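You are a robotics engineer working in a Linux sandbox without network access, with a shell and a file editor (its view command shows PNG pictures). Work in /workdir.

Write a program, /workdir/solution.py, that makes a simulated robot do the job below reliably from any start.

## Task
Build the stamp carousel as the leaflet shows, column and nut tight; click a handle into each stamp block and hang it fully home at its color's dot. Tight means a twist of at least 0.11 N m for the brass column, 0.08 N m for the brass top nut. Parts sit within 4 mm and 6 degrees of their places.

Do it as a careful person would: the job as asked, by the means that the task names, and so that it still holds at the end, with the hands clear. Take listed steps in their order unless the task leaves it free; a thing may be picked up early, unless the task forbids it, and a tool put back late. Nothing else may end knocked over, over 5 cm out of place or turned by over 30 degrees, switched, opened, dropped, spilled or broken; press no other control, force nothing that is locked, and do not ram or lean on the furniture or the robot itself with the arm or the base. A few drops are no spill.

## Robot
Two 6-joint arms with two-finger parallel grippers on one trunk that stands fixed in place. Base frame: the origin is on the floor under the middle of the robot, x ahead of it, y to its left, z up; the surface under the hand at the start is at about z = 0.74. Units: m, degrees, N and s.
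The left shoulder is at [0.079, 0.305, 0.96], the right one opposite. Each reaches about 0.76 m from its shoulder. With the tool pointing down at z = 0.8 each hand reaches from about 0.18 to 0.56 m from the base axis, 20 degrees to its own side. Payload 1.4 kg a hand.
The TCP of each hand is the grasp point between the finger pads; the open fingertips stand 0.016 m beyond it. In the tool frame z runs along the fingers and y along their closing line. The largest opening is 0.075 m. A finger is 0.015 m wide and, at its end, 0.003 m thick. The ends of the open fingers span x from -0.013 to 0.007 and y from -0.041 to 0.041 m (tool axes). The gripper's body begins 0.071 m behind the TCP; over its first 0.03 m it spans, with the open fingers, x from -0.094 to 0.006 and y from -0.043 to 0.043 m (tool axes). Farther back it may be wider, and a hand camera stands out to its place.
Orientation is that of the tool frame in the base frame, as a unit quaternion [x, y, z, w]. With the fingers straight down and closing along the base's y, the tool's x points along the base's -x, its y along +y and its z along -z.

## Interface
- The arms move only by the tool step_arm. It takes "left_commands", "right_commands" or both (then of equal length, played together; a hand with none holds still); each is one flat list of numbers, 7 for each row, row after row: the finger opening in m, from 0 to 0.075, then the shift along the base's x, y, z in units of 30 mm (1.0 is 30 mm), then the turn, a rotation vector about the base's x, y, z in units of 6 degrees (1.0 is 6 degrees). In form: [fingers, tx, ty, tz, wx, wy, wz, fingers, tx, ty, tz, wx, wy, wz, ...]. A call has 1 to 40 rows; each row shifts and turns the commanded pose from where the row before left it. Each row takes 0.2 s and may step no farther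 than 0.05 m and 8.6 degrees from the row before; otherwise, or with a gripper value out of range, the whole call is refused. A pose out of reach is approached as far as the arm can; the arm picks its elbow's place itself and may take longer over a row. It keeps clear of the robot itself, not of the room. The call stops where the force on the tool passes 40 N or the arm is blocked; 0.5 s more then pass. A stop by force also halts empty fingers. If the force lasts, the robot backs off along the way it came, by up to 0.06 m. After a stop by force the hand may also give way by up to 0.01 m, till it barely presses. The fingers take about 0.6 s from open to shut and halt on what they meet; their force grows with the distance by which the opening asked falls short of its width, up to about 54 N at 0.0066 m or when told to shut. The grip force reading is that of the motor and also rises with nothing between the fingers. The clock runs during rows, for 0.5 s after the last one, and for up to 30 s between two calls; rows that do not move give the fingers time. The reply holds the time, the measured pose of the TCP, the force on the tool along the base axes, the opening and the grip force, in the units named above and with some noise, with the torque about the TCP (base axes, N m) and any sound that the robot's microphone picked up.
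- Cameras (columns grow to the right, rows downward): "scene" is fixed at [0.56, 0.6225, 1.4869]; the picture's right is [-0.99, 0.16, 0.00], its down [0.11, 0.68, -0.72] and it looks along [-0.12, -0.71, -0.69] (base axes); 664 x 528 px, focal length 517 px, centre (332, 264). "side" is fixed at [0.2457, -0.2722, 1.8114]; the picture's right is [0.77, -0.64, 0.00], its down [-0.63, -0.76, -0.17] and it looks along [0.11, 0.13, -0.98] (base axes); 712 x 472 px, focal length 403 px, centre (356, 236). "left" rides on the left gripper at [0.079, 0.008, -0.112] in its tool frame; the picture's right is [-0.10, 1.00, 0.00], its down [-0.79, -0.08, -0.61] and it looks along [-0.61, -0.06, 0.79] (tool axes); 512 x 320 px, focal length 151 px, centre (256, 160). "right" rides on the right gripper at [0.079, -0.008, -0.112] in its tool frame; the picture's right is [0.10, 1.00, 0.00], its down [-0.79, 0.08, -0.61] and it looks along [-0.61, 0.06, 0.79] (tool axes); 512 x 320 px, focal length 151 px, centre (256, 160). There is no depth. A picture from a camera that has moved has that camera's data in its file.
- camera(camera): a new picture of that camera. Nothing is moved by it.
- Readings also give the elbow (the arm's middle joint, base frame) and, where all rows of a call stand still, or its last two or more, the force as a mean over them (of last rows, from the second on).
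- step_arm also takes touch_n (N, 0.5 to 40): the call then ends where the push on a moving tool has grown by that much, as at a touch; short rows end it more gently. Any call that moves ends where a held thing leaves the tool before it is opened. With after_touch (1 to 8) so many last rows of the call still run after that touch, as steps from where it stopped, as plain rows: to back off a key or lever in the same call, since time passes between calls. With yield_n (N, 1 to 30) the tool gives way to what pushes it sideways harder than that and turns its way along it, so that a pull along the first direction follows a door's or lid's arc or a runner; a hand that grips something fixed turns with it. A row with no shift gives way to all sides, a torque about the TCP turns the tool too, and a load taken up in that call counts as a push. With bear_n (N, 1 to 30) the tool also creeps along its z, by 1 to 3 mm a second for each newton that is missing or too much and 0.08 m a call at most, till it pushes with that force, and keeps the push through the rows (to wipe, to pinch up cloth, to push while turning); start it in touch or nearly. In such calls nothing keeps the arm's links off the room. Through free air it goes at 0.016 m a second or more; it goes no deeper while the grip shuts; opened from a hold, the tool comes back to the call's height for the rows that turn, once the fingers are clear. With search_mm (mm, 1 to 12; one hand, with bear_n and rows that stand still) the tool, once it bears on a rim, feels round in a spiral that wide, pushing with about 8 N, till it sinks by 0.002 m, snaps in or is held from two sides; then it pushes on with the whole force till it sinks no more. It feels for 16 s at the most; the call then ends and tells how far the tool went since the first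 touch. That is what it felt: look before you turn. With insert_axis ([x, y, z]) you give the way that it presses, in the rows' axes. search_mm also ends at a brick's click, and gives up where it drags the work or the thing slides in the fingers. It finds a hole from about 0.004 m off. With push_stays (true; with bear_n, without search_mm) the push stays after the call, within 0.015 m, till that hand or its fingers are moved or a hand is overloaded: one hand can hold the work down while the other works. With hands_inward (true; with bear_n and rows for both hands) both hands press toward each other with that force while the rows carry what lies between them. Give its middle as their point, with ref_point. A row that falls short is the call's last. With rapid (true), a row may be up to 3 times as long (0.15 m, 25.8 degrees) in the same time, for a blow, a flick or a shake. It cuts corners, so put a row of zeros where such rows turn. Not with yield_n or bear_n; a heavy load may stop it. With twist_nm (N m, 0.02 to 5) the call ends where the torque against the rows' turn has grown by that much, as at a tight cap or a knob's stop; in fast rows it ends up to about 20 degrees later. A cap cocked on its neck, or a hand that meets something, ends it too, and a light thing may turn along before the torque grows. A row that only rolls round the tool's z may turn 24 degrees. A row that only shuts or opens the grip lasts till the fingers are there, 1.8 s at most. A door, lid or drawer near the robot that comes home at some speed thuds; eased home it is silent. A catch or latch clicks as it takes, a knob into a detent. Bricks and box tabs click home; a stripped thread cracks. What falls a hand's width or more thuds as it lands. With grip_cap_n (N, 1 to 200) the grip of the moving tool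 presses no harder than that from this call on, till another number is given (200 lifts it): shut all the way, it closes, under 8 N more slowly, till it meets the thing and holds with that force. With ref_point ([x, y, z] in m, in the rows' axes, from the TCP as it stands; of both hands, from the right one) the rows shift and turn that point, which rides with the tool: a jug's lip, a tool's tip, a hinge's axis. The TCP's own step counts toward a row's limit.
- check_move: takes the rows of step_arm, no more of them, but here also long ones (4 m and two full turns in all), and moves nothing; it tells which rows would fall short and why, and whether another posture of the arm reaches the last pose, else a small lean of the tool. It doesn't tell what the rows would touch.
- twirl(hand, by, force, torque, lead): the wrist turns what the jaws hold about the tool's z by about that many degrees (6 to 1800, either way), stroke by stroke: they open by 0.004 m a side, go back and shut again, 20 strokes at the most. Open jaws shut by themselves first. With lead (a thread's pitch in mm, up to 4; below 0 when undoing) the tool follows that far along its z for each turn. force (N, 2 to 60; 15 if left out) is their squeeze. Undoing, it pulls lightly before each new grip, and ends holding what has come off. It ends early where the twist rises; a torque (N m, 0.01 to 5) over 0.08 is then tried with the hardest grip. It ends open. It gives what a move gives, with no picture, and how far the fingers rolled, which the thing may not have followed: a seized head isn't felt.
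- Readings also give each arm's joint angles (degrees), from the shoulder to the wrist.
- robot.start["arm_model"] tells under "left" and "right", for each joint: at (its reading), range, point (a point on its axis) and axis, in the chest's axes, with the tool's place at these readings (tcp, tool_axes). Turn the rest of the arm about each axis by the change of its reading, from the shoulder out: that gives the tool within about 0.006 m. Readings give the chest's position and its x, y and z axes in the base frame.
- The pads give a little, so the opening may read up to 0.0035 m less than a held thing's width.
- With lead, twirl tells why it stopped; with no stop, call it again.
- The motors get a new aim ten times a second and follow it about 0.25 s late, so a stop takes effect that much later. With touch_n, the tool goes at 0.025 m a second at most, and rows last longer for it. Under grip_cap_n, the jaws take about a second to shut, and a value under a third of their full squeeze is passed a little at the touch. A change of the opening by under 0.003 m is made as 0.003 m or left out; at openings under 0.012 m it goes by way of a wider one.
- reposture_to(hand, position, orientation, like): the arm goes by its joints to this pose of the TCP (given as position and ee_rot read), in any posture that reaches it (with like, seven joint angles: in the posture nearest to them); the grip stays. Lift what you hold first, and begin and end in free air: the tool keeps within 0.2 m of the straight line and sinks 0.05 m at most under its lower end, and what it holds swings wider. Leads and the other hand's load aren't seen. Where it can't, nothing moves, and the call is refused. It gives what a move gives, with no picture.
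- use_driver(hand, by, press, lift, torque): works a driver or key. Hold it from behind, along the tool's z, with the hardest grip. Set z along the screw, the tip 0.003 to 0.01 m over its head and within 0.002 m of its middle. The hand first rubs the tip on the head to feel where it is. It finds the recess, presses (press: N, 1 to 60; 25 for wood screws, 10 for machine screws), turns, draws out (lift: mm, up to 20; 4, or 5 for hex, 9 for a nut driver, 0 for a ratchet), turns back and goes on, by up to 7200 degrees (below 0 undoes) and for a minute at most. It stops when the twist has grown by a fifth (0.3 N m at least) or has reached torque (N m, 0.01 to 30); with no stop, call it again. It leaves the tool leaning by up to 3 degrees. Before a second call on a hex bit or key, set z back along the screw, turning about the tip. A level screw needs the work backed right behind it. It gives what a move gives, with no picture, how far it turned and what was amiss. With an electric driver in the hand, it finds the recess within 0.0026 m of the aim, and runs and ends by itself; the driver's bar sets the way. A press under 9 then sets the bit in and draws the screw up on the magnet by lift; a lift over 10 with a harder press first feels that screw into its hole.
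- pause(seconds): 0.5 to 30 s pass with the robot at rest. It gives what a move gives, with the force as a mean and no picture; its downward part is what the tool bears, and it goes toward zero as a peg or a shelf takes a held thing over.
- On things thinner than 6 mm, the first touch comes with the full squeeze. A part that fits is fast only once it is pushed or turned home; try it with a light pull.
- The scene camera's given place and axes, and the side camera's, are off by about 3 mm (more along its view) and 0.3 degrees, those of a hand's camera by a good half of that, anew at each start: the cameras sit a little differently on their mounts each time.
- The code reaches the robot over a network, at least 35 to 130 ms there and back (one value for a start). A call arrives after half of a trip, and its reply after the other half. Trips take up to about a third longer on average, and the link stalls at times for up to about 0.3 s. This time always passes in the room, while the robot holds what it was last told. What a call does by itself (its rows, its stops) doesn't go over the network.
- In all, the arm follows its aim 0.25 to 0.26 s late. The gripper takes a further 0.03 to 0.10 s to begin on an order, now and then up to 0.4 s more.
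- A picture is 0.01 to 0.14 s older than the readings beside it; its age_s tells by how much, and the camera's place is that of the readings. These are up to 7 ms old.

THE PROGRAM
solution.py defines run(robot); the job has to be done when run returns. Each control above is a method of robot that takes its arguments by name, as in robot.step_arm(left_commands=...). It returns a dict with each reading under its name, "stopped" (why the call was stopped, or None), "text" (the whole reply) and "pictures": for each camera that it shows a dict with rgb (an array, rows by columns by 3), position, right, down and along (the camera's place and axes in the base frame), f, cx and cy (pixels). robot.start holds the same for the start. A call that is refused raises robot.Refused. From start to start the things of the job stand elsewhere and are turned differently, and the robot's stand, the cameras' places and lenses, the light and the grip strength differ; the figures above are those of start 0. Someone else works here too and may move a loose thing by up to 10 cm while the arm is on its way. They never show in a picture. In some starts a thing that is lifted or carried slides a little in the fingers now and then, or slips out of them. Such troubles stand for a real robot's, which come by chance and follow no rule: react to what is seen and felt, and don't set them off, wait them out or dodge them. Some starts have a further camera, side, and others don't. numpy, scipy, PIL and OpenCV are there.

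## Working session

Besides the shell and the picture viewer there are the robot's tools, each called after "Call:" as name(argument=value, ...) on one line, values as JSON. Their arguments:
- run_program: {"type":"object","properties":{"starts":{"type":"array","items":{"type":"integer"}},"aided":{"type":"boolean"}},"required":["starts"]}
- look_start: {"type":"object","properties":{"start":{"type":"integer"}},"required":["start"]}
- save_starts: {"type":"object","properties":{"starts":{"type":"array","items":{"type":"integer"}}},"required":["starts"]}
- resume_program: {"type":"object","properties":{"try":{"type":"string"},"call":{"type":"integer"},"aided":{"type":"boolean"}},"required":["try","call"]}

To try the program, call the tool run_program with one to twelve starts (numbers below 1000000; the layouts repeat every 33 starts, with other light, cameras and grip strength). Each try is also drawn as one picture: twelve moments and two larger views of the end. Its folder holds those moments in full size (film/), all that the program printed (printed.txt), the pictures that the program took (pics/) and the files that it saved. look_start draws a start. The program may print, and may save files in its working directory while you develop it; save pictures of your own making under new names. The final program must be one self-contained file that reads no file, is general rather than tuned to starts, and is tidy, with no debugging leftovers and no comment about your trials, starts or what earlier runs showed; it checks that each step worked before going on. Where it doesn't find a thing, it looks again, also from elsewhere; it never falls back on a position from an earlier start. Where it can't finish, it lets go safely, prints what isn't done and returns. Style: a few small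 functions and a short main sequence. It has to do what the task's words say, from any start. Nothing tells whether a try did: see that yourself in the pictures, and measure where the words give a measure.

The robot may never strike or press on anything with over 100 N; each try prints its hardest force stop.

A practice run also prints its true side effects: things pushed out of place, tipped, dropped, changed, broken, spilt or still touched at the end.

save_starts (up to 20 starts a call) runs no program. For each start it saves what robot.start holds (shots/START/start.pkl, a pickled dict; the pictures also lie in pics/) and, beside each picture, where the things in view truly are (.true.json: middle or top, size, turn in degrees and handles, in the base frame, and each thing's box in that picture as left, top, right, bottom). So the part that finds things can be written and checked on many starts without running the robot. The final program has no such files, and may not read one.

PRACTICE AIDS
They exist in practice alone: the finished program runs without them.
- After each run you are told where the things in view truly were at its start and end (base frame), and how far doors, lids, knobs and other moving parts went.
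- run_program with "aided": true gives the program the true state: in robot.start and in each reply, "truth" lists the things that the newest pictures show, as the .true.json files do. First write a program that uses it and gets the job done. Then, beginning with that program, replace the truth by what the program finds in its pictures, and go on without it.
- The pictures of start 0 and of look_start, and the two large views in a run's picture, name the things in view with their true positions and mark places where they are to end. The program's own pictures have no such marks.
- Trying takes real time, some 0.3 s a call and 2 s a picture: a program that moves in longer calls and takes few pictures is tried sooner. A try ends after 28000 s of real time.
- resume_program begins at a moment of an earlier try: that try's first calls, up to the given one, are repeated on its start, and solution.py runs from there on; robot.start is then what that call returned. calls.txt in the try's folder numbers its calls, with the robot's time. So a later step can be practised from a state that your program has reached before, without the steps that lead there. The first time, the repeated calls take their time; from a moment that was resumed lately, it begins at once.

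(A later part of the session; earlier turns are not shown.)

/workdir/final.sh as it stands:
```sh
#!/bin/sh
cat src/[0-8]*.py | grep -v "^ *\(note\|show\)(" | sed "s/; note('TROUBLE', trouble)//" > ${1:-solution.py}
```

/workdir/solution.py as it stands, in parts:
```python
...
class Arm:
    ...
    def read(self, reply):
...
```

```bash
cd /workdir; (timeout 500 python dev/fake.py 5 > tmp/f5.txt 2>&1 &) ; (timeout 500 python dev/fake.py 22 > tmp/f22.txt 2>&1 &) ; cat src/00_geometry.py src/10_calibration.py
```

```text
"""Builds the stamp carousel with two arms.

The hands' true poses come from matching the table's wood grain in the hand cameras against the
scene camera.  Parts are found by colour and measured by fitting their turned outlines to edges.
Poses are 4 x 4 matrices; a part's z runs up its axis from its bottom.
"""
from functools import lru_cache, partial
from itertools import product

import cv2
import numpy as np
from scipy.spatial import ConvexHull, cKDTree
from scipy.spatial.transform import Rotation

TABLE = 0.74
UP = np.array([0.0, 0.0, 1.0])
DOWN = np.diag([-1.0, 1.0, -1.0])
OPEN = 0.075
RANDOM = np.random.default_rng(0)


class Trouble(Exception):
    """A step did not work out."""


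# ---------------------------------------------------------------- geometry

def unit(v):
    return v / (np.linalg.norm(v, axis=-1, keepdims=True) + 1e-12)


def norm(v):
    return np.linalg.norm(v, axis=-1)


def turn(rotvec):
    return Rotation.from_rotvec(rotvec).as_matrix()


def rotvec(matrix):
    return Rotation.from_matrix(matrix[..., :3, :3]).as_rotvec()


def level(degrees):
    """Horizontal unit vectors with these bearings."""
    radians = np.radians(degrees)
    return np.stack([np.cos(radians), np.sin(radians), 0 * radians], -1)


def circle(count):
    return level(np.arange(count) * 360 / count)


def bearing(v):
    return np.degrees(np.arctan2(v[..., 1], v[..., 0]))


def angle(a, b):
    return np.degrees(np.arccos(np.clip((unit(a) * unit(b)).sum(-1), -1, 1)))


def swing(a, b):
    """The shortest rotation that takes direction a to direction b."""
    return turn(unit(np.cross(a, b + 1e-9)) * np.radians(angle(a, b))[..., None])


def attitude(yaw, lean=0.0, toward=0.0):
    """Tool axes: fingers down, turned by yaw, then leant so that they point toward a bearing."""
    return turn(np.radians(lean) * level(toward - 90)) @ turn(np.radians(yaw) * UP) @ DOWN


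def frame(place=(0, 0, 0), axes=np.eye(3)):
    pose = np.zeros(np.broadcast_shapes(np.shape(place)[:-1], axes.shape[:-2]) + (4, 4))
    pose[..., :3, :3], pose[..., :3, 3], pose[..., 3, 3] = axes, place, 1
    return pose


def spot(pose, height=0.0):
    """The point at a height along a pose's z."""
    return pose[..., :3, 3] + height * axis(pose)


def axis(pose):
    return pose[..., :3, 2]


def spin(degrees):
    """Turns about z."""
    return frame(axes=turn(np.multiply.outer(np.radians(degrees), UP)))


def pitch(degrees):
    """Turns about y."""
    return frame(axes=turn(np.multiply.outer(np.radians(degrees), [0, 1, 0])))


def inverse(pose):
    return np.linalg.inv(pose)


def carry(pose, points):
    """Points given in a pose's axes, as seen from outside."""
    return points @ np.swapaxes(pose[..., :3, :3], -1, -2) + pose[..., None, :3, 3]


def nudged(pose, change, pivot=0.0):
    """A pose shifted by change[:3] and turned by change[3:] about a point of its axis."""
    axes = turn(change[..., 3:]) @ pose[..., :3, :3]
    return frame(spot(pose, pivot) + change[..., :3] - pivot * axes[..., 2], axes)


def difference(goal, pose):
    """The change that takes a pose to the goal."""
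    return np.concatenate([spot(goal) - spot(pose), rotvec(goal @ inverse(pose))], -1)


def at_height(p, z):
    return p * [1, 1, 0] + UP * z


# ---------------------------------------------------------------- pictures

COLOURS = ['red', 'orange', 'yellow', 'green', 'blue', 'purple']

# Log ratios to the table's wood: spread of red/green and green/blue, then (brightness, red/green, green/blue)
# from shade to glare.
PALETTE = {
    'wood': [(.02, .03), (-1.1, -.13, -.27), (-.77, -.05, -.16), (-.54, -.02, -.08), (-.1, 0, 0), (.3, -.04, -.07)],
    'cork': [(.02, .03), (-.8, .02, -.09), (-.5, .04, -.02), (-.05, .06, .08), (.2, .04, .06)],
    'dark': [(.04, .045), (-1.4, -.32, -.46), (-.7, -.2, -.29), (0, -.14, -.18)],
    'walnut': [(.055, .05), (-1.55, -.33, -.53), (-1.3, -.12, -.41), (-1.05, .02, -.28), (-.8, .1, -.18),
               (-.55, .11, -.13), (-.25, .03, -.14)],
    'brass': [(.045, .09), (-.9, .09, .06), (-.57, .11, .24), (-.2, .06, .31), (.2, -.02, .16), (.45, -.07, .04)],
    'red': [(.1, .05), (-1.1, .35, -.38), (-.8, .48, -.31), (-.55, .58, -.22), (-.3, .63, -.2), (0, .33, -.17)],
    'orange': [(.06, .1), (-1.0, .2, -.22), (-.75, .35, -.03), (-.55, .39, .13), (-.1, .34, .24), (.15, .22, .07)],
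    'yellow': [(.03, .1), (-1.0, 0, -.08), (-.68, .05, .23), (-.3, .06, .45), (0, .05, .54), (.2, .03, .36)],
    'green': [(.08, .06), (-1.05, -.48, -.05), (-.55, -.54, .13), (-.25, -.57, .2), (0, -.36, .08)],
    'blue': [(.06, .05), (-1.05, -.44, -.6), (-.27, -.47, -.58), (0, -.3, -.44)],
    'purple': [(.06, .08), (-.9, .12, -.63), (-.23, .19, -.66), (0, .07, -.45)]}


class View:
    """A picture with the pose of its camera, and each material's share in each pixel.  Colours are judged
    against the tone that the table's wood has in that camera; a first picture learns it."""

    def __init__(self, picture, usual=None):
        self.eye = np.array(picture['position'], float)
        self.axes = turn(rotvec(np.array([picture['right'], picture['down'], picture['along']], float).T))
        self.f = picture['f']
        self.centre = np.array([picture['cx'], picture['cy']]) - 0.5
        log = np.log(picture['rgb'].astype(np.float32) + 4)
        self.tones = np.dstack([log[..., :2] - log[..., 1:], log.mean(2)])
        self.usual = self.table_tone() if usual is None else usual
        self.wood = wood_pixels(self.tones, self.usual)
        self.shares = material_shares(self.tones - (lit(self.tones[self.wood > 0]) if self.wood.mean() > 0.01 else self.usual))
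        self.clear = np.ones(log.shape[:2], np.float32)

    def project(self, points):
        d = (points - self.eye) @ self.axes
        return self.centre + self.f * d[..., :2] / np.maximum(d[..., 2:], 1e-4)

    def table_tone(self):
        near = np.array(list(product(np.arange(0.25, 0.55, 0.005), np.arange(-0.45, 0.45, 0.005), [TABLE])))
        return lit(lookup(self.tones, self.project(near))[lookup(np.ones_like(self.tones[..., 0]), self.project(near)) == 1])

    def cover(self, mask, corners):
        """Zeroes a mask where a convex solid shows."""
        if ((corners - self.eye) @ self.axes[:, 2]).min() > 0.01:
            cv2.fillConvexPoly(mask, cv2.convexHull(np.int32(self.project(corners) * 8)), 0, shift=3)

    def share(self, material, pixels):
        return lookup(self.shares[material], pixels) / 255


def hit(eye, rays, z=TABLE):
    return eye + rays * (z - eye[..., 2:]) / np.minimum(rays[..., 2:], -1e-6)


def lookup(image, pixels, outside=0.0):
    """Bilinear samples of an image at pixels given as (..., 2)."""
    flat = np.clip(pixels, -99, 9999).astype(np.float32).reshape(-1, 2)
    padded = np.concatenate([flat, np.zeros((256 - len(flat) % 256, 2), np.float32)]).reshape(-1, 256, 2)
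    found = cv2.remap(image, padded, None, cv2.INTER_LINEAR, borderValue=[outside] * 4)
    return found.reshape((-1,) + image.shape[2:])[:len(flat)].reshape(pixels.shape[:-1] + image.shape[2:])


def blur(image, sigma):
    return cv2.GaussianBlur(image, (0, 0), sigma)


def lit(tones):
    """The middle tone of the brighter half of some pixels."""
    return np.median(tones[tones[:, 2] >= np.median(tones[:, 2])], axis=0)


def wood_pixels(tones, usual):
    """The mask of bare table, known by its tint."""
    near = np.all(np.abs(blur(tones - np.float32(usual), 0.8)[..., :2]) < [0.07, 0.13], axis=-1)
    return cv2.erode(cv2.medianBlur(np.uint8(near), 3), np.ones((5, 5)))


def material_shares(tones):
    red, green, bright = np.moveaxis(blur(tones, 0.6), -1, 0)
    odds = {}
    for material, (spread, *nodes) in PALETTE.items():
        levels, reds, greens = np.array(nodes).T
        miss = (((red - np.interp(bright, levels, reds)) / spread[0]) ** 2
                + ((green - np.interp(bright, levels, greens)) / spread[1]) ** 2
                + ((bright - np.clip(bright, levels[0], levels[-1])) / 0.15) ** 2)
        odds[material] = np.float32((1 + miss / 8) ** -5 / np.prod(spread))
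    total = sum(odds.values()) + 1.0
    return {material: np.uint8(255 * value / total) for material, value in odds.items()}

# ---------------------------------------------------------------- arm model and its calibration

JOINTS = [0, 1, 3, 4, 5, 6]
OFFSET = np.radians([[0.4, -0.4, 0.6, 0.0, 1.0, 0.0], [0.5, 0.7, 0.7, 2.2, 2.0, 2.5]])      # mean and doubt
FLEX = np.radians([[0.0, 0.05, -0.04, 0.45, 1.0, 0.1], [0.001, 0.02, 0.05, 0.1, 0.2, 0.2]])     # per N m
WORKING = np.radians([15.0, 30.0, 95.0, 55.0, 90.0, 0.0])


class Chain:
    """Forward and inverse kinematics of one arm, in radians."""

    def __init__(self, model, chest):
        self.zero = np.radians(model['at'])[JOINTS]
        self.limits = np.radians(model['range'])[JOINTS].T
        self.points = np.array(model['point'])[JOINTS] + chest
        self.axes = unit(np.array(model['axis'])[JOINTS])
        self.tcp = np.array(model['tcp']) + chest
        self.tool = turn(rotvec(np.array(model['tool_axes']).T))
        tcp, tool, points, axes = self.frames(np.radians([0, 0, 90, 0, 90, 0]))
        wrist = at_height(points[4], points[3, 2])
        self.root, self.mirror = at_height(points[0], points[1, 2]), np.sign(axes[0, 2])
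        self.shoulder, self.upper = norm(points[1] - self.root), norm(points[2] - points[1])
        self.fore, self.link, self.lever = points[3] - points[2], norm(wrist - points[3]), (tcp - wrist) @ tool

    def frames(self, q):
        """The tool's place and axes, and a point on each joint's axis with its direction."""
        R, t, points, axes = np.eye(3), np.zeros(3), [], []
        for point, axis, step in zip(self.points, self.axes, turn(self.axes * (q - self.zero)[:, None])):
            points.append(R @ point + t)
            axes.append(R @ axis)
            R = R @ step
            t = points[-1] - R @ point
        return R @ self.tcp + t, R @ self.tool, np.array(points), np.array(axes)

    def pose(self, q):
        return frame(*self.frames(q)[:2])

    def solve(self, tool):
        """The joint angles for tool poses; nan where they are out of reach."""
        x, y, z = np.moveaxis(tool[..., :3, :3], -1, 0)
        wrist = spot(tool) - tool[..., :3, :3] @ self.lever - self.root
        outward = level(bearing(wrist))
        dip = np.arctan2(-z[..., 2], (z * outward).sum(-1))
        far = norm(wrist[..., :2]) - self.shoulder - self.link * np.cos(dip)
        high = wrist[..., 2] + self.link * np.sin(dip)
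        span, upper, fore = np.hypot(far, high), self.upper, norm(self.fore)
        with np.errstate(invalid='ignore'):
            lift = np.pi / 2 - np.arctan2(high, far) - np.arccos((upper ** 2 + span ** 2 - fore ** 2) / (2 * upper * span))
            elbow = np.arccos((span ** 2 - upper ** 2 - fore ** 2) / (2 * upper * fore)) + np.arctan2(*self.fore[::-2])
        over = np.sin(dip)[..., None] * outward + np.cos(dip)[..., None] * UP
        aside = np.arcsin(np.clip((np.cross(z, UP) * outward).sum(-1), -1, 1))
        roll = np.arctan2((y * over).sum(-1), -(x * over).sum(-1))
        return np.stack([self.mirror * np.radians(bearing(wrist)), lift, elbow, dip - lift - elbow + np.pi / 2,
                         np.pi / 2 - self.mirror * aside, self.mirror * roll], -1)

    def load(self, q):
        """Rough gravity torque on each joint."""
        p, R, points, axes = self.frames(q)
        centres = np.array([points[0], (points[1] + points[2]) / 2, (points[2] + points[3]) / 2,
                            points[4], points[5], p + R @ [-0.035, 0, -0.1]])
        weights = 9.8 * np.array([0, 1.3, 1.0, 0.45, 0.4, 0.7])
        levers = (weights[None, :, None] * (centres[None] - points[:, None]) * np.triu(np.ones((6, 6)))[..., None])
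        return (np.cross(levers.sum(1), -UP) * axes).sum(1)


class Grain:
    """The table's wood grain as the scene camera shows it from above."""
    CELL = 0.002

    def __init__(self, view):
        self.eye = view.eye.copy()
        grid = self.grid([0.15, -0.95], [0.95, 0.85])
        self.corner = grid[0, 0, :2]
        self.layers = np.zeros(grid.shape[:2] + (4,), np.float32)
        self.add(view)

    def add(self, view):
        """Fills in what the scene camera did not show so far."""
        grain, seen = self.stripes(view, self.grid([0.15, -0.95], [0.95, 0.85]))
        layers = np.dstack([grain, seen, *np.gradient(grain, self.CELL)])
        new = (cv2.erode(seen, np.ones((3, 3))) > 0) & (self.layers[..., 1] == 0)
        self.layers[new] = layers[new]

    @classmethod
    def grid(cls, low, high):
        x, y = np.meshgrid(*[np.arange(a, b, cls.CELL) for a, b in zip(low, high)], indexing='ij')
        return np.dstack([x, y, np.full_like(x, TABLE)])

    @staticmethod
    def stripes(view, grid):
        both = lookup(np.dstack([view.tones[..., 2], view.wood]), view.project(grid))
        seen = (both[..., 1] > 0.99).astype(np.float32)
        fine, coarse = [blur(both[..., 0] * seen, s) / (blur(seen, s) + 1e-4) for s in (1.0, 4.0)]
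        grain = (fine - coarse) * seen
        return grain / (np.sqrt(blur(grain ** 2, 8) / (blur(seen, 8) + 1e-3)) + 0.005), seen

    def samples(self, view, count):
        """Rays to bare table near a hand camera, with the grain seen along them."""
        grid = self.grid(view.eye[:2] - 0.36, view.eye[:2] + 0.36)
        grain, seen = self.stripes(view, grid)
        rays = grid - view.eye
        reach = np.linalg.norm(rays, axis=-1)
        good = (cv2.erode(seen, np.ones((3, 3))) > 0) & (reach < 0.45) & (rays[..., 2] < -0.3 * reach)
        pick = np.random.default_rng(0).permutation(good.sum())[:count]
        return rays[good][pick], grain[good][pick], good.sum()

    def at(self, points, error):
        """Grain, validity and slope at table points, given the scene camera's error."""
        seen = hit(self.eye, (points - self.eye - error[:3]) @ turn(error[3:]))
        return lookup(self.layers, ((seen[..., :2] - self.corner) / self.CELL)[..., ::-1])

    def match(self, eye, rays, grain, error):
        """Correlation, and normal equations for a shift and turn of the hand camera and of the scene camera."""
        points = hit(eye, rays)
        found = self.at(points, error)
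        good = found[:, 1] > 0.99
        if good.sum() < 200:
            return 0.0, np.zeros((12, 12)), np.zeros(12)
        points, found, grain = points[good], found[good], grain[good]
        columns = []
        for origin, sign in ((eye, 1), (self.eye, -1)):
            d = points - origin
            slope = np.c_[found[:, 2:], -(found[:, 2:] * d[:, :2]).sum(1) / d[:, 2]] * sign
            columns += [slope, np.cross(d, slope)]
        J, miss = np.hstack(columns), grain - found[:, 0]
        weighted = J.T / (1 + (miss / 0.7) ** 2) / 6
        return np.corrcoef(grain, found[:, 0])[0, 1], weighted @ J, weighted @ miss

    def polish(self, eye, rays, grain, error, x, doubt, rounds):
        """Refines a shift and turn x of the camera whose inverse covariance is doubt."""
        for _ in range(rounds):
            score, H, g = self.match(eye + x[:3], rays @ turn(x[3:]).T, grain, error)
            x = x + np.linalg.solve(H[:6, :6] + doubt, g[:6] - doubt @ x)
        return score, x

    def register(self, view, error, covariance):
        """The shift and turn of a hand's view that fits the grain best, or None."""
        rays, grain, cells = self.samples(view, 3000)
        lost = np.trace(covariance[3:, 3:]) > np.radians(1.0) ** 2
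        if cells < (12000 if lost else 4000):
            return None
        doubt, tries = np.linalg.inv(covariance), 6000 if lost else 300
        guesses = np.random.default_rng(1).multivariate_normal(np.zeros(6), 1.5 * covariance, tries)
        guesses[0] = 0
        points = hit(view.eye + guesses[:, None, :3], rays[:400] @ turn(guesses[:, 3:]).transpose(0, 2, 1))
        order = np.argsort(-self.at(points, error)[..., 0] @ grain[:400])[:tries // 400 + 2]
        fits = [self.polish(view.eye, rays[:1200], grain[:1200], error, guesses[i], doubt, 5) for i in order]
        score, x = self.polish(view.eye, rays, grain, error, max(fits, key=lambda f: f[0])[1], doubt, 5)
        return x if score > 0.78 else None


class Calibration:
    """Kalman filter over the scene camera's error and each arm's offsets, sag, camera mount and base."""
    STRAY = np.diag([0.0006] * 3 + [np.radians(0.15)] * 3) ** 2      # what the model leaves open in one pose
    SLOTS = {'left': slice(6, 27), 'right': slice(27, 48)}

    def __init__(self, chains):
        self.grain = None
        self.state = np.zeros(48)
        self.covariance = np.diag(np.r_[[0.004] * 3, [0.005] * 3, np.zeros(42)] ** 2)
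        for name, slot in self.SLOTS.items():
            p, _, points, axes = chains[name].frames(WORKING)
            tied = np.eye(21)
            tied[18:, :6] = -np.cross(axes, p - points).T       # the offsets hardly move the fingertips
            doubt = np.r_[OFFSET[1], FLEX[1], [0.0012] * 3, [0.003] * 3, [0.004] * 3]
            self.state[slot] = tied @ np.r_[OFFSET[0], FLEX[0], np.zeros(9)]
            self.covariance[slot, slot] = tied @ np.diag(doubt ** 2) @ tied.T

    def bend(self, arm, q):
        """How far the links lie from where the motors read."""
        values = self.state[self.SLOTS[arm.name]]
        return values[:6] + values[6:12] * arm.chain.load(q)

    def base(self, arm):
        return self.state[self.SLOTS[arm.name]][18:]

    def pose(self, arm, q):
        return frame(self.base(arm)) @ arm.chain.pose(q + self.bend(arm, q))

    def freeze(self, views):
        """Fixes the scene camera's error, and with it the frame to measure in; moves earlier views into that frame."""
        known = np.linalg.solve(self.covariance[:6, :6] + 1e-12 * np.eye(6), self.covariance[:6])
        self.covariance = self.covariance - self.covariance[:, :6] @ known
        for view in views:
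            x = self.grain.register(view, self.state[:6], np.diag([0.004] * 3 + [0.006] * 3) ** 2)
            if x is not None:
                view.eye, view.axes = view.eye + x[:3], turn(x[3:]) @ view.axes

    def place_scene(self, view):
        view.eye = view.eye + self.state[:3]
        view.axes = turn(self.state[3:6]) @ view.axes

    def predict(self, arm, view, mount):
        """Sets a hand's view to the modelled pose; returns that pose's derivative by the state."""
        slot = self.SLOTS[arm.name]
        values = self.state[slot]
        p, R, points, axes = arm.chain.frames(arm.q + self.bend(arm, arm.q))
        eye = p + R @ (mount[0] + values[12:15])
        view.eye, view.axes = eye + values[18:], R @ turn(values[15:18]) @ mount[1]
        joints = np.r_[np.cross(axes, eye - points).T, axes.T]
        J = np.zeros((6, len(self.state)))
        J[:, slot] = np.c_[joints, joints * arm.chain.load(arm.q), np.kron(np.eye(2), R), np.eye(6, 3)]
        return J

    def spread(self, J):
        """Covariance of a hand camera's pose against the grain map."""
        J = J.copy()
        J[:, :6] -= np.eye(6)
        J[:3, 3:6] -= np.cross(np.eye(3), [0.4, 0, TABLE] - self.grain.eye).T
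        return J @ self.covariance @ J.T

    def place_hand(self, arm, view):
        """Gives a hand's view its true pose and learns from it; returns what the model misses, or None."""
        p, R = arm.chain.frames(arm.q)[:2]
        mount = R.T @ (view.eye - p), R.T @ view.axes
        J = self.predict(arm, view, mount)
        for stray in (self.STRAY, 30 * self.STRAY):     # a stretched arm lies farther off the model
            x = self.grain.register(view, self.state[:6], self.spread(J) + 6 * stray)
            if x is not None:
                break
        else:
            return None
        eye, axes = view.eye, view.axes = view.eye + x[:3], turn(x[3:]) @ view.axes
        _, H, g = self.grain.match(eye, *self.grain.samples(view, 6000)[:2], self.state[:6])
        before, n = self.state.copy(), len(self.state)
        prior = np.linalg.inv(np.block([[self.covariance, np.zeros((n, 6))], [np.zeros((6, n)), stray]]))
        for _ in range(2):
            J = self.predict(arm, view, mount)
            off = np.r_[view.eye - eye, rotvec(view.axes @ axes.T)] - J @ (self.state - before)
            A = np.r_[np.c_[J, np.eye(6)], np.eye(6, n + 6)]
            covariance = np.linalg.inv(A.T @ H @ A + prior)
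            step = covariance @ A.T @ (g - H[:, :6] @ off)
            self.state = before + step[:n]
        self.covariance = covariance[:n, :n]
        self.predict(arm, view, mount)
        shift = step[n:n + 3] + np.cross(step[n + 3:], spot(self.pose(arm, arm.q)) - view.eye)
        view.eye, view.axes = view.eye + step[n:n + 3], turn(step[n + 3:]) @ view.axes
        return np.r_[shift, step[n + 3:]]
```

```bash
cd /workdir; cat src/30_shapes.py
```

```text
# ---------------------------------------------------------------- shapes of the parts and the hands

class Shape:
    """A turned solid, in mm.  Its profile runs from the bottom's middle outward and up, as (height, radius);
    a word in it names the material from there on.  Its rests are the ways that it may lie about, as the
    height of its middle over the table and the tilt of its axis; dots are (material, middle, radius)."""

    def __init__(self, profile, middle, rests, dots=()):
        corners, self.materials = [], []
        for entry in profile:
            if isinstance(entry, str):
                material = entry
            else:
                corners.append(entry)
                self.materials.append(material)
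        self.corners, self.middle, self.rests, self.dots = np.array(corners) / 1000, middle / 1000, rests, dots
        self.height, self.radius = self.corners.max(0)
        self.material = self.materials[np.searchsorted(self.corners[:, 0] >= self.middle, True) - 1]
        self.table = self.distances()
        self.surface = self.skin(min(0.008, self.radius / 3))[0]
        self.probes = self.spread_probes()

    def distances(self):
        """Signed distance to the surface, on a grid of millimetres over height and radius."""
        s, r = np.meshgrid(np.arange(-0.04, self.height + 0.04, 0.001), np.arange(0, self.radius + 0.04, 0.001))
        grid, sides = np.dstack([s, r])[:, :, None] - self.corners[:-1], np.diff(self.corners, axis=0)
        share = np.clip((grid * sides).sum(-1) / (sides ** 2).sum(-1), 0, 1)
        distance = norm(grid - share[..., None] * sides).min(-1)
        outline = np.float32(self.corners * 1000)
        inside = [cv2.pointPolygonTest(outline, (a * 1000, b * 1000 + 0.01), False) > 0 for a, b in zip(s.flat, r.flat)]
        return np.where(np.reshape(inside, s.shape), -distance, distance).astype(np.float32)

    def gap(self, local):
        """Distance from points in the shape's own axes to its surface, up to 4 cm."""
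        cells = np.stack([local[..., 2] + 0.04, norm(local[..., :2])], -1) * 1000
        return lookup(self.table, cells, 0.04)

    def skin(self, spacing):
        """Points on the surface with their normals and materials."""
        points, normals, materials = [], [], []
        for a, b, material in zip(self.corners, self.corners[1:], self.materials):
            count = int(norm(b - a) / spacing) + 1
            for s, r in a + np.outer((np.arange(count) + 0.5) / count, b - a):
                around = circle(int(2 * np.pi * r / spacing) + 3)
                points.append(around * r + UP * s)
                normals.append(unit(around * (b - a)[0] - UP * (b - a)[1]))
                materials += [material] * len(around)
        return np.vstack(points), np.vstack(normals), np.array(materials)

    def spread_probes(self):
        """Points just under the surface by material, and points just off it with their normals."""
        points, normals, materials = self.skin(0.003)
        odds = (0.3 + norm(normals[:, :2])) / np.maximum(norm(points[:, :2]), 0.004) ** 1.5      # slim lengths tell its direction
        order = np.argsort(RANDOM.exponential(1 / odds if self.material == 'walnut' else 1 + 0 * odds))
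        points, normals, materials = points[order], normals[order], materials[order]
        inside = [(material, middle + circle(3) * radius / 3, 0.25) for material, middle, radius in self.dots]
        for material in sorted(set(materials) - {'dark'} | {self.material}):
            importance = 1.0 if material == self.material else 0.25
            pick = np.flatnonzero(materials == material)[:int(70 * importance)]
            inside.append((material, points[pick] - 0.002 * normals[pick], importance))
        pick = np.flatnonzero(self.gap(points + 0.006 * normals) > 0.005)[:140]
        halo, normals = points[pick] + 0.006 * normals[pick], normals[pick]
        if self.radius > 0.05:
            halo, normals = circle(30) * (self.radius + 0.012), np.zeros((30, 3))
        return inside, halo, normals

    def edges(self, eye):
        """Points of the outline as seen from an eye in the shape's own axes: place, tangent, outward, material."""
        found, sides = [], unit(np.diff(self.corners, axis=0))
        spacing = max(0.0015, self.radius / 12)
        for a, b, (ds, dr), material in zip(self.corners, self.corners[1:], sides, self.materials):
            count = int(norm(b - a) / spacing)
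            for s, r in a + np.outer((np.arange(count) + 0.5) / max(count, 1), b - a):
                graze = (r * ds + dr * (eye[2] - s)) / (ds * norm(eye[:2]) + 1e-9)
                if abs(graze) < 1:
                    for out in level(bearing(eye) + np.degrees(np.arccos(graze)) * np.array([1, -1])):
                        found.append((out * r + UP * s, out * dr + UP * ds, out * ds - UP * dr, material))
        for i, (s, r) in enumerate(self.corners[1:-1]):
            for out in circle(int(2 * np.pi * r / spacing) + 1):
                point, normals = out * r + UP * s, [out * ds - UP * dr for ds, dr in sides[i:i + 2]]
                facing = [normal @ (eye - point) > 0 for normal in normals]
                if facing[0] != facing[1]:
                    found.append((point, np.cross(UP, out), sum(normals), self.materials[i + facing[1]]))
                elif facing[0] and self.materials[i] != self.materials[i + 1]:
                    found.append((point, np.cross(UP, out), out * sides[i, 1] + UP * sides[i, 0], self.materials[i]))
        for material, middle, radius in self.dots:
            found += [(middle + out * radius, np.cross(UP, out), out, material) for out in circle(20)]
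        points, tangents, outward, materials = map(np.array, zip(*found))
        rays = points[:, None] + unit(eye - points)[:, None] * np.geomspace(0.002, 0.13, 70)[:, None]
        seen = self.gap(rays).min(1) > -0.0005
        return points[seen], tangents[seen], outward[seen], materials[seen]

    def hulls(self):
        """Convex pieces that make up the solid."""
        rings = [circle(16) * r + UP * s for s, r in self.corners]
        return [np.vstack(pair) for pair in zip(rings, rings[1:])]


def block(colour):
    return ['dark', (0, 0), (0, 17), colour, (2.5, 17), (2.5, 19), (20, 19), (21, 18), 'dark']


def handle(tip):
    grip = [(13, 8), (16, 5), (37.5, 5), (38.5, 11.3), (45, 12.3), (52, 11.8), (57, 8.5), (59, 4), (59, 0)]
    return ['brass', (tip + 9, 8), 'walnut'] + [(tip + height, radius) for height, radius in grip]


SLOT = {colour: -60 * i for i, colour in enumerate(COLOURS)}       # bearings on the wheel
SHAPES = {
    'foot': Shape(['dark', (0, 0), (0, 62), (5, 62), (7, 59), (18, 19), (20, 17), (20, 3.6), (30, 3.6), (30, 0)], 6, [(6, 0)]),
    'wheel': Shape(['dark', (0, 0), (0, 76), (4, 76), (4, 13), (22, 13), (22, 4.3), (12, 4.3), (12, 0)], 3, [(3, 0)],
                   [(colour, level(SLOT[colour]) * 0.0313 + UP * 0.0043, 0.0077) for colour in COLOURS]),
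    **{f'{colour} stamp': Shape(block(colour) + handle(12), 11, [(11, 0), (17.5, 97)]) for colour in COLOURS},
    **{f'{colour} block': Shape(block(colour) + [(21, 4), (12, 4), (12, 0)], 11, [(11, 0), (19, 90)]) for colour in COLOURS},
    'column': Shape(['brass', (0, 0), (0, 15), (3, 15), (12, 9), (76, 8.5), (81, 12.5), (84, 12.5), (84, 4), (108, 4),
                     (108, 2.7), (117, 2.7), (117, 0)], 42, [(14, 91.5), (42, 0)]),
    'nut': Shape(['brass', (0, 0), (0, 9), (4, 9), (7, 13), (18, 13), (22, 7.5), (24, 0)], 12, [(12, 0), (13, 90)]),
    'handle': Shape(['walnut', (0, 0), (0, 3.6), 'brass', (8.5, 3.8)] + handle(0), 47,
                    [(12.3, 90), (36, 45), (52, 0), (12.3, 82), (47, 0), (12, 180), (12.3, 101), (27.3, 90)]),
    'knob': Shape(['walnut', (49.5, 0)] + handle(12)[-7:], 59, [])}


class Part:
    """A part with its pose: on the table, in a hand, or built into the carousel."""

    def __init__(self, kind, pose):
        self.kind, self.shape, self.mount = kind, SHAPES[kind], pose
        self.holder, self.score, self.turned = None, 1.0, 0.0
        self.built = self.sure = False      # let go of in the carousel, and seen to be right there
        self.missed = False     # a hand went for it, or tried to fit it, in vain

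    @property
    def pose(self):
        return self.holder.pose() @ self.mount if self.holder else self.mount

    @pose.setter
    def pose(self, pose):
        self.mount = inverse(self.holder.pose()) @ pose if self.holder else pose

    @property
    def middle(self):
        return spot(self.pose, self.shape.middle)

    @property
    def surface(self):
        return carry(self.pose, self.shape.surface)

    def pass_to(self, arm):
        """Notes that a hand, or none, holds the part from now on."""
        pose = self.pose
        if self.holder:
            self.holder.load = None
        if arm:
            arm.load = self
        self.holder = arm
        self.pose = pose


def slab(*levels):
    """Corners of a convex piece of the hand, from levels (z, least x, most x, least y, most y) in mm."""
    return np.array([[x, y, z] for z, *box in levels for x in box[:2] for y in box[2:]]) / 1000


FINGER = [slab((17.5, -12, 4, 0, 3), (-2, -29, 5, 0, 9)),
          slab((-2, -29, 5, 0, 9), (-25, -55, 5, 0, 17), (-55, -85, 5, 0, 26), (-66, -85, 6, 0, 29))]
BODY = [slab((-61, -94, 6, -43, 43), (-85, -94, 6, -43, 43)),
        slab((-85, -75, -13, -31, 31), (-200, -75, -13, -31, 31))]
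CAMERA_AND_WRIST = [slab((-106, 0, 99, -25, 25), (-135, 0, 99, -25, 25)),
                    slab((-130, -90, 0, -45, 45), (-275, -90, 0, -45, 45))]
PAD = np.array([-0.004, 0.0, 0.008])        # the middle of the finger pads


class Hand:
    """The solid of a hand in its tool axes."""

    def __init__(self, opening):
        self.pieces = [(piece + [0, opening / 2, 0]) * [1, side, 1] for piece in FINGER for side in (1, -1)] + BODY
        hulls = [ConvexHull(piece) for piece in self.pieces + CAMERA_AND_WRIST]
        self.planes = [np.unique(hull.equations.round(5), axis=0) for hull in hulls]
        edges = [pair for hull in hulls for pair in hull.points[hull.simplices[:, :2]]]
        self.corners = np.vstack([hull.points for hull in hulls])
        points = [np.linspace(a, b, int(norm(b - a) / 0.012) + 2) for a, b in edges] + [self.corners]
        self.surface = np.unique(np.vstack(points).round(4), axis=0)

    def gap(self, local):
        """Roughly the distance from points to the hand, up to 4 cm."""
        gaps = np.full(local.shape[:-1], 0.04)
        near = (np.abs(local - [0, 0, -0.13]) < [0.14, 0.11, 0.19]).all(-1)
        gaps[near] = np.min([(planes[:, :3] @ local[near].T + planes[:, 3:]).max(0) for planes in self.planes], 0)
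        return np.minimum(gaps, 0.04)


@lru_cache(maxsize=None)
def whole_millimetre_hand(millimetres):
    return Hand(millimetres / 1000)


def hand(opening):
    return whole_millimetre_hand(round(opening * 1000))
```

```bash
cd /workdir; sleep 200; cut -c1-600 tmp/f5.txt tmp/f22.txt | tail; pgrep -f fake.py
```

```text
5 l [0.4  0.16] t1215 cpu132 gre:L1 foo:R8 col:RL4 whe:R5 nut:R2 nut:L2 han:RL2 oraS:L3 red:L6 han:R1 redS:L3 han:RL2 purS:L3 blu:L3 han:R1 bluS:L4 han:RL3 greS:L3 yel:L4 han:RL3 yelS:L3
22 l [0.41 0.16] t1224 cpu119 blu:L1 foo:R8 col:RL8 whe:R7 nut:R2 nut:L1 han:RL2 oraS:L3 red:L3 han:R1 redS:L3 pur:L2 han:LR2 purS:L3 han:RL3 bluS:L3 han:RL4 greS:L3 yel:L3 han:RL3 yelS:L3
```

```bash
cd /workdir; cp -r src old/src_run036; ./final.sh; python - <<'EOF'
import ast,re
s=open('/workdir/solution.py').read(); ast.parse(s); print(len(s.split('\n')), re.findall(r'\b(?:note|show|mm)\(',s))
import importlib.util
sp=importlib.util.spec_from_file_location('sol','/workdir/solution.py'); m=importlib.util.module_from_spec(sp); sp.loader.exec_module(m); print('ok')
EOF
cp solution.py old/final_036.py
```

```text
2050 []
ok
```

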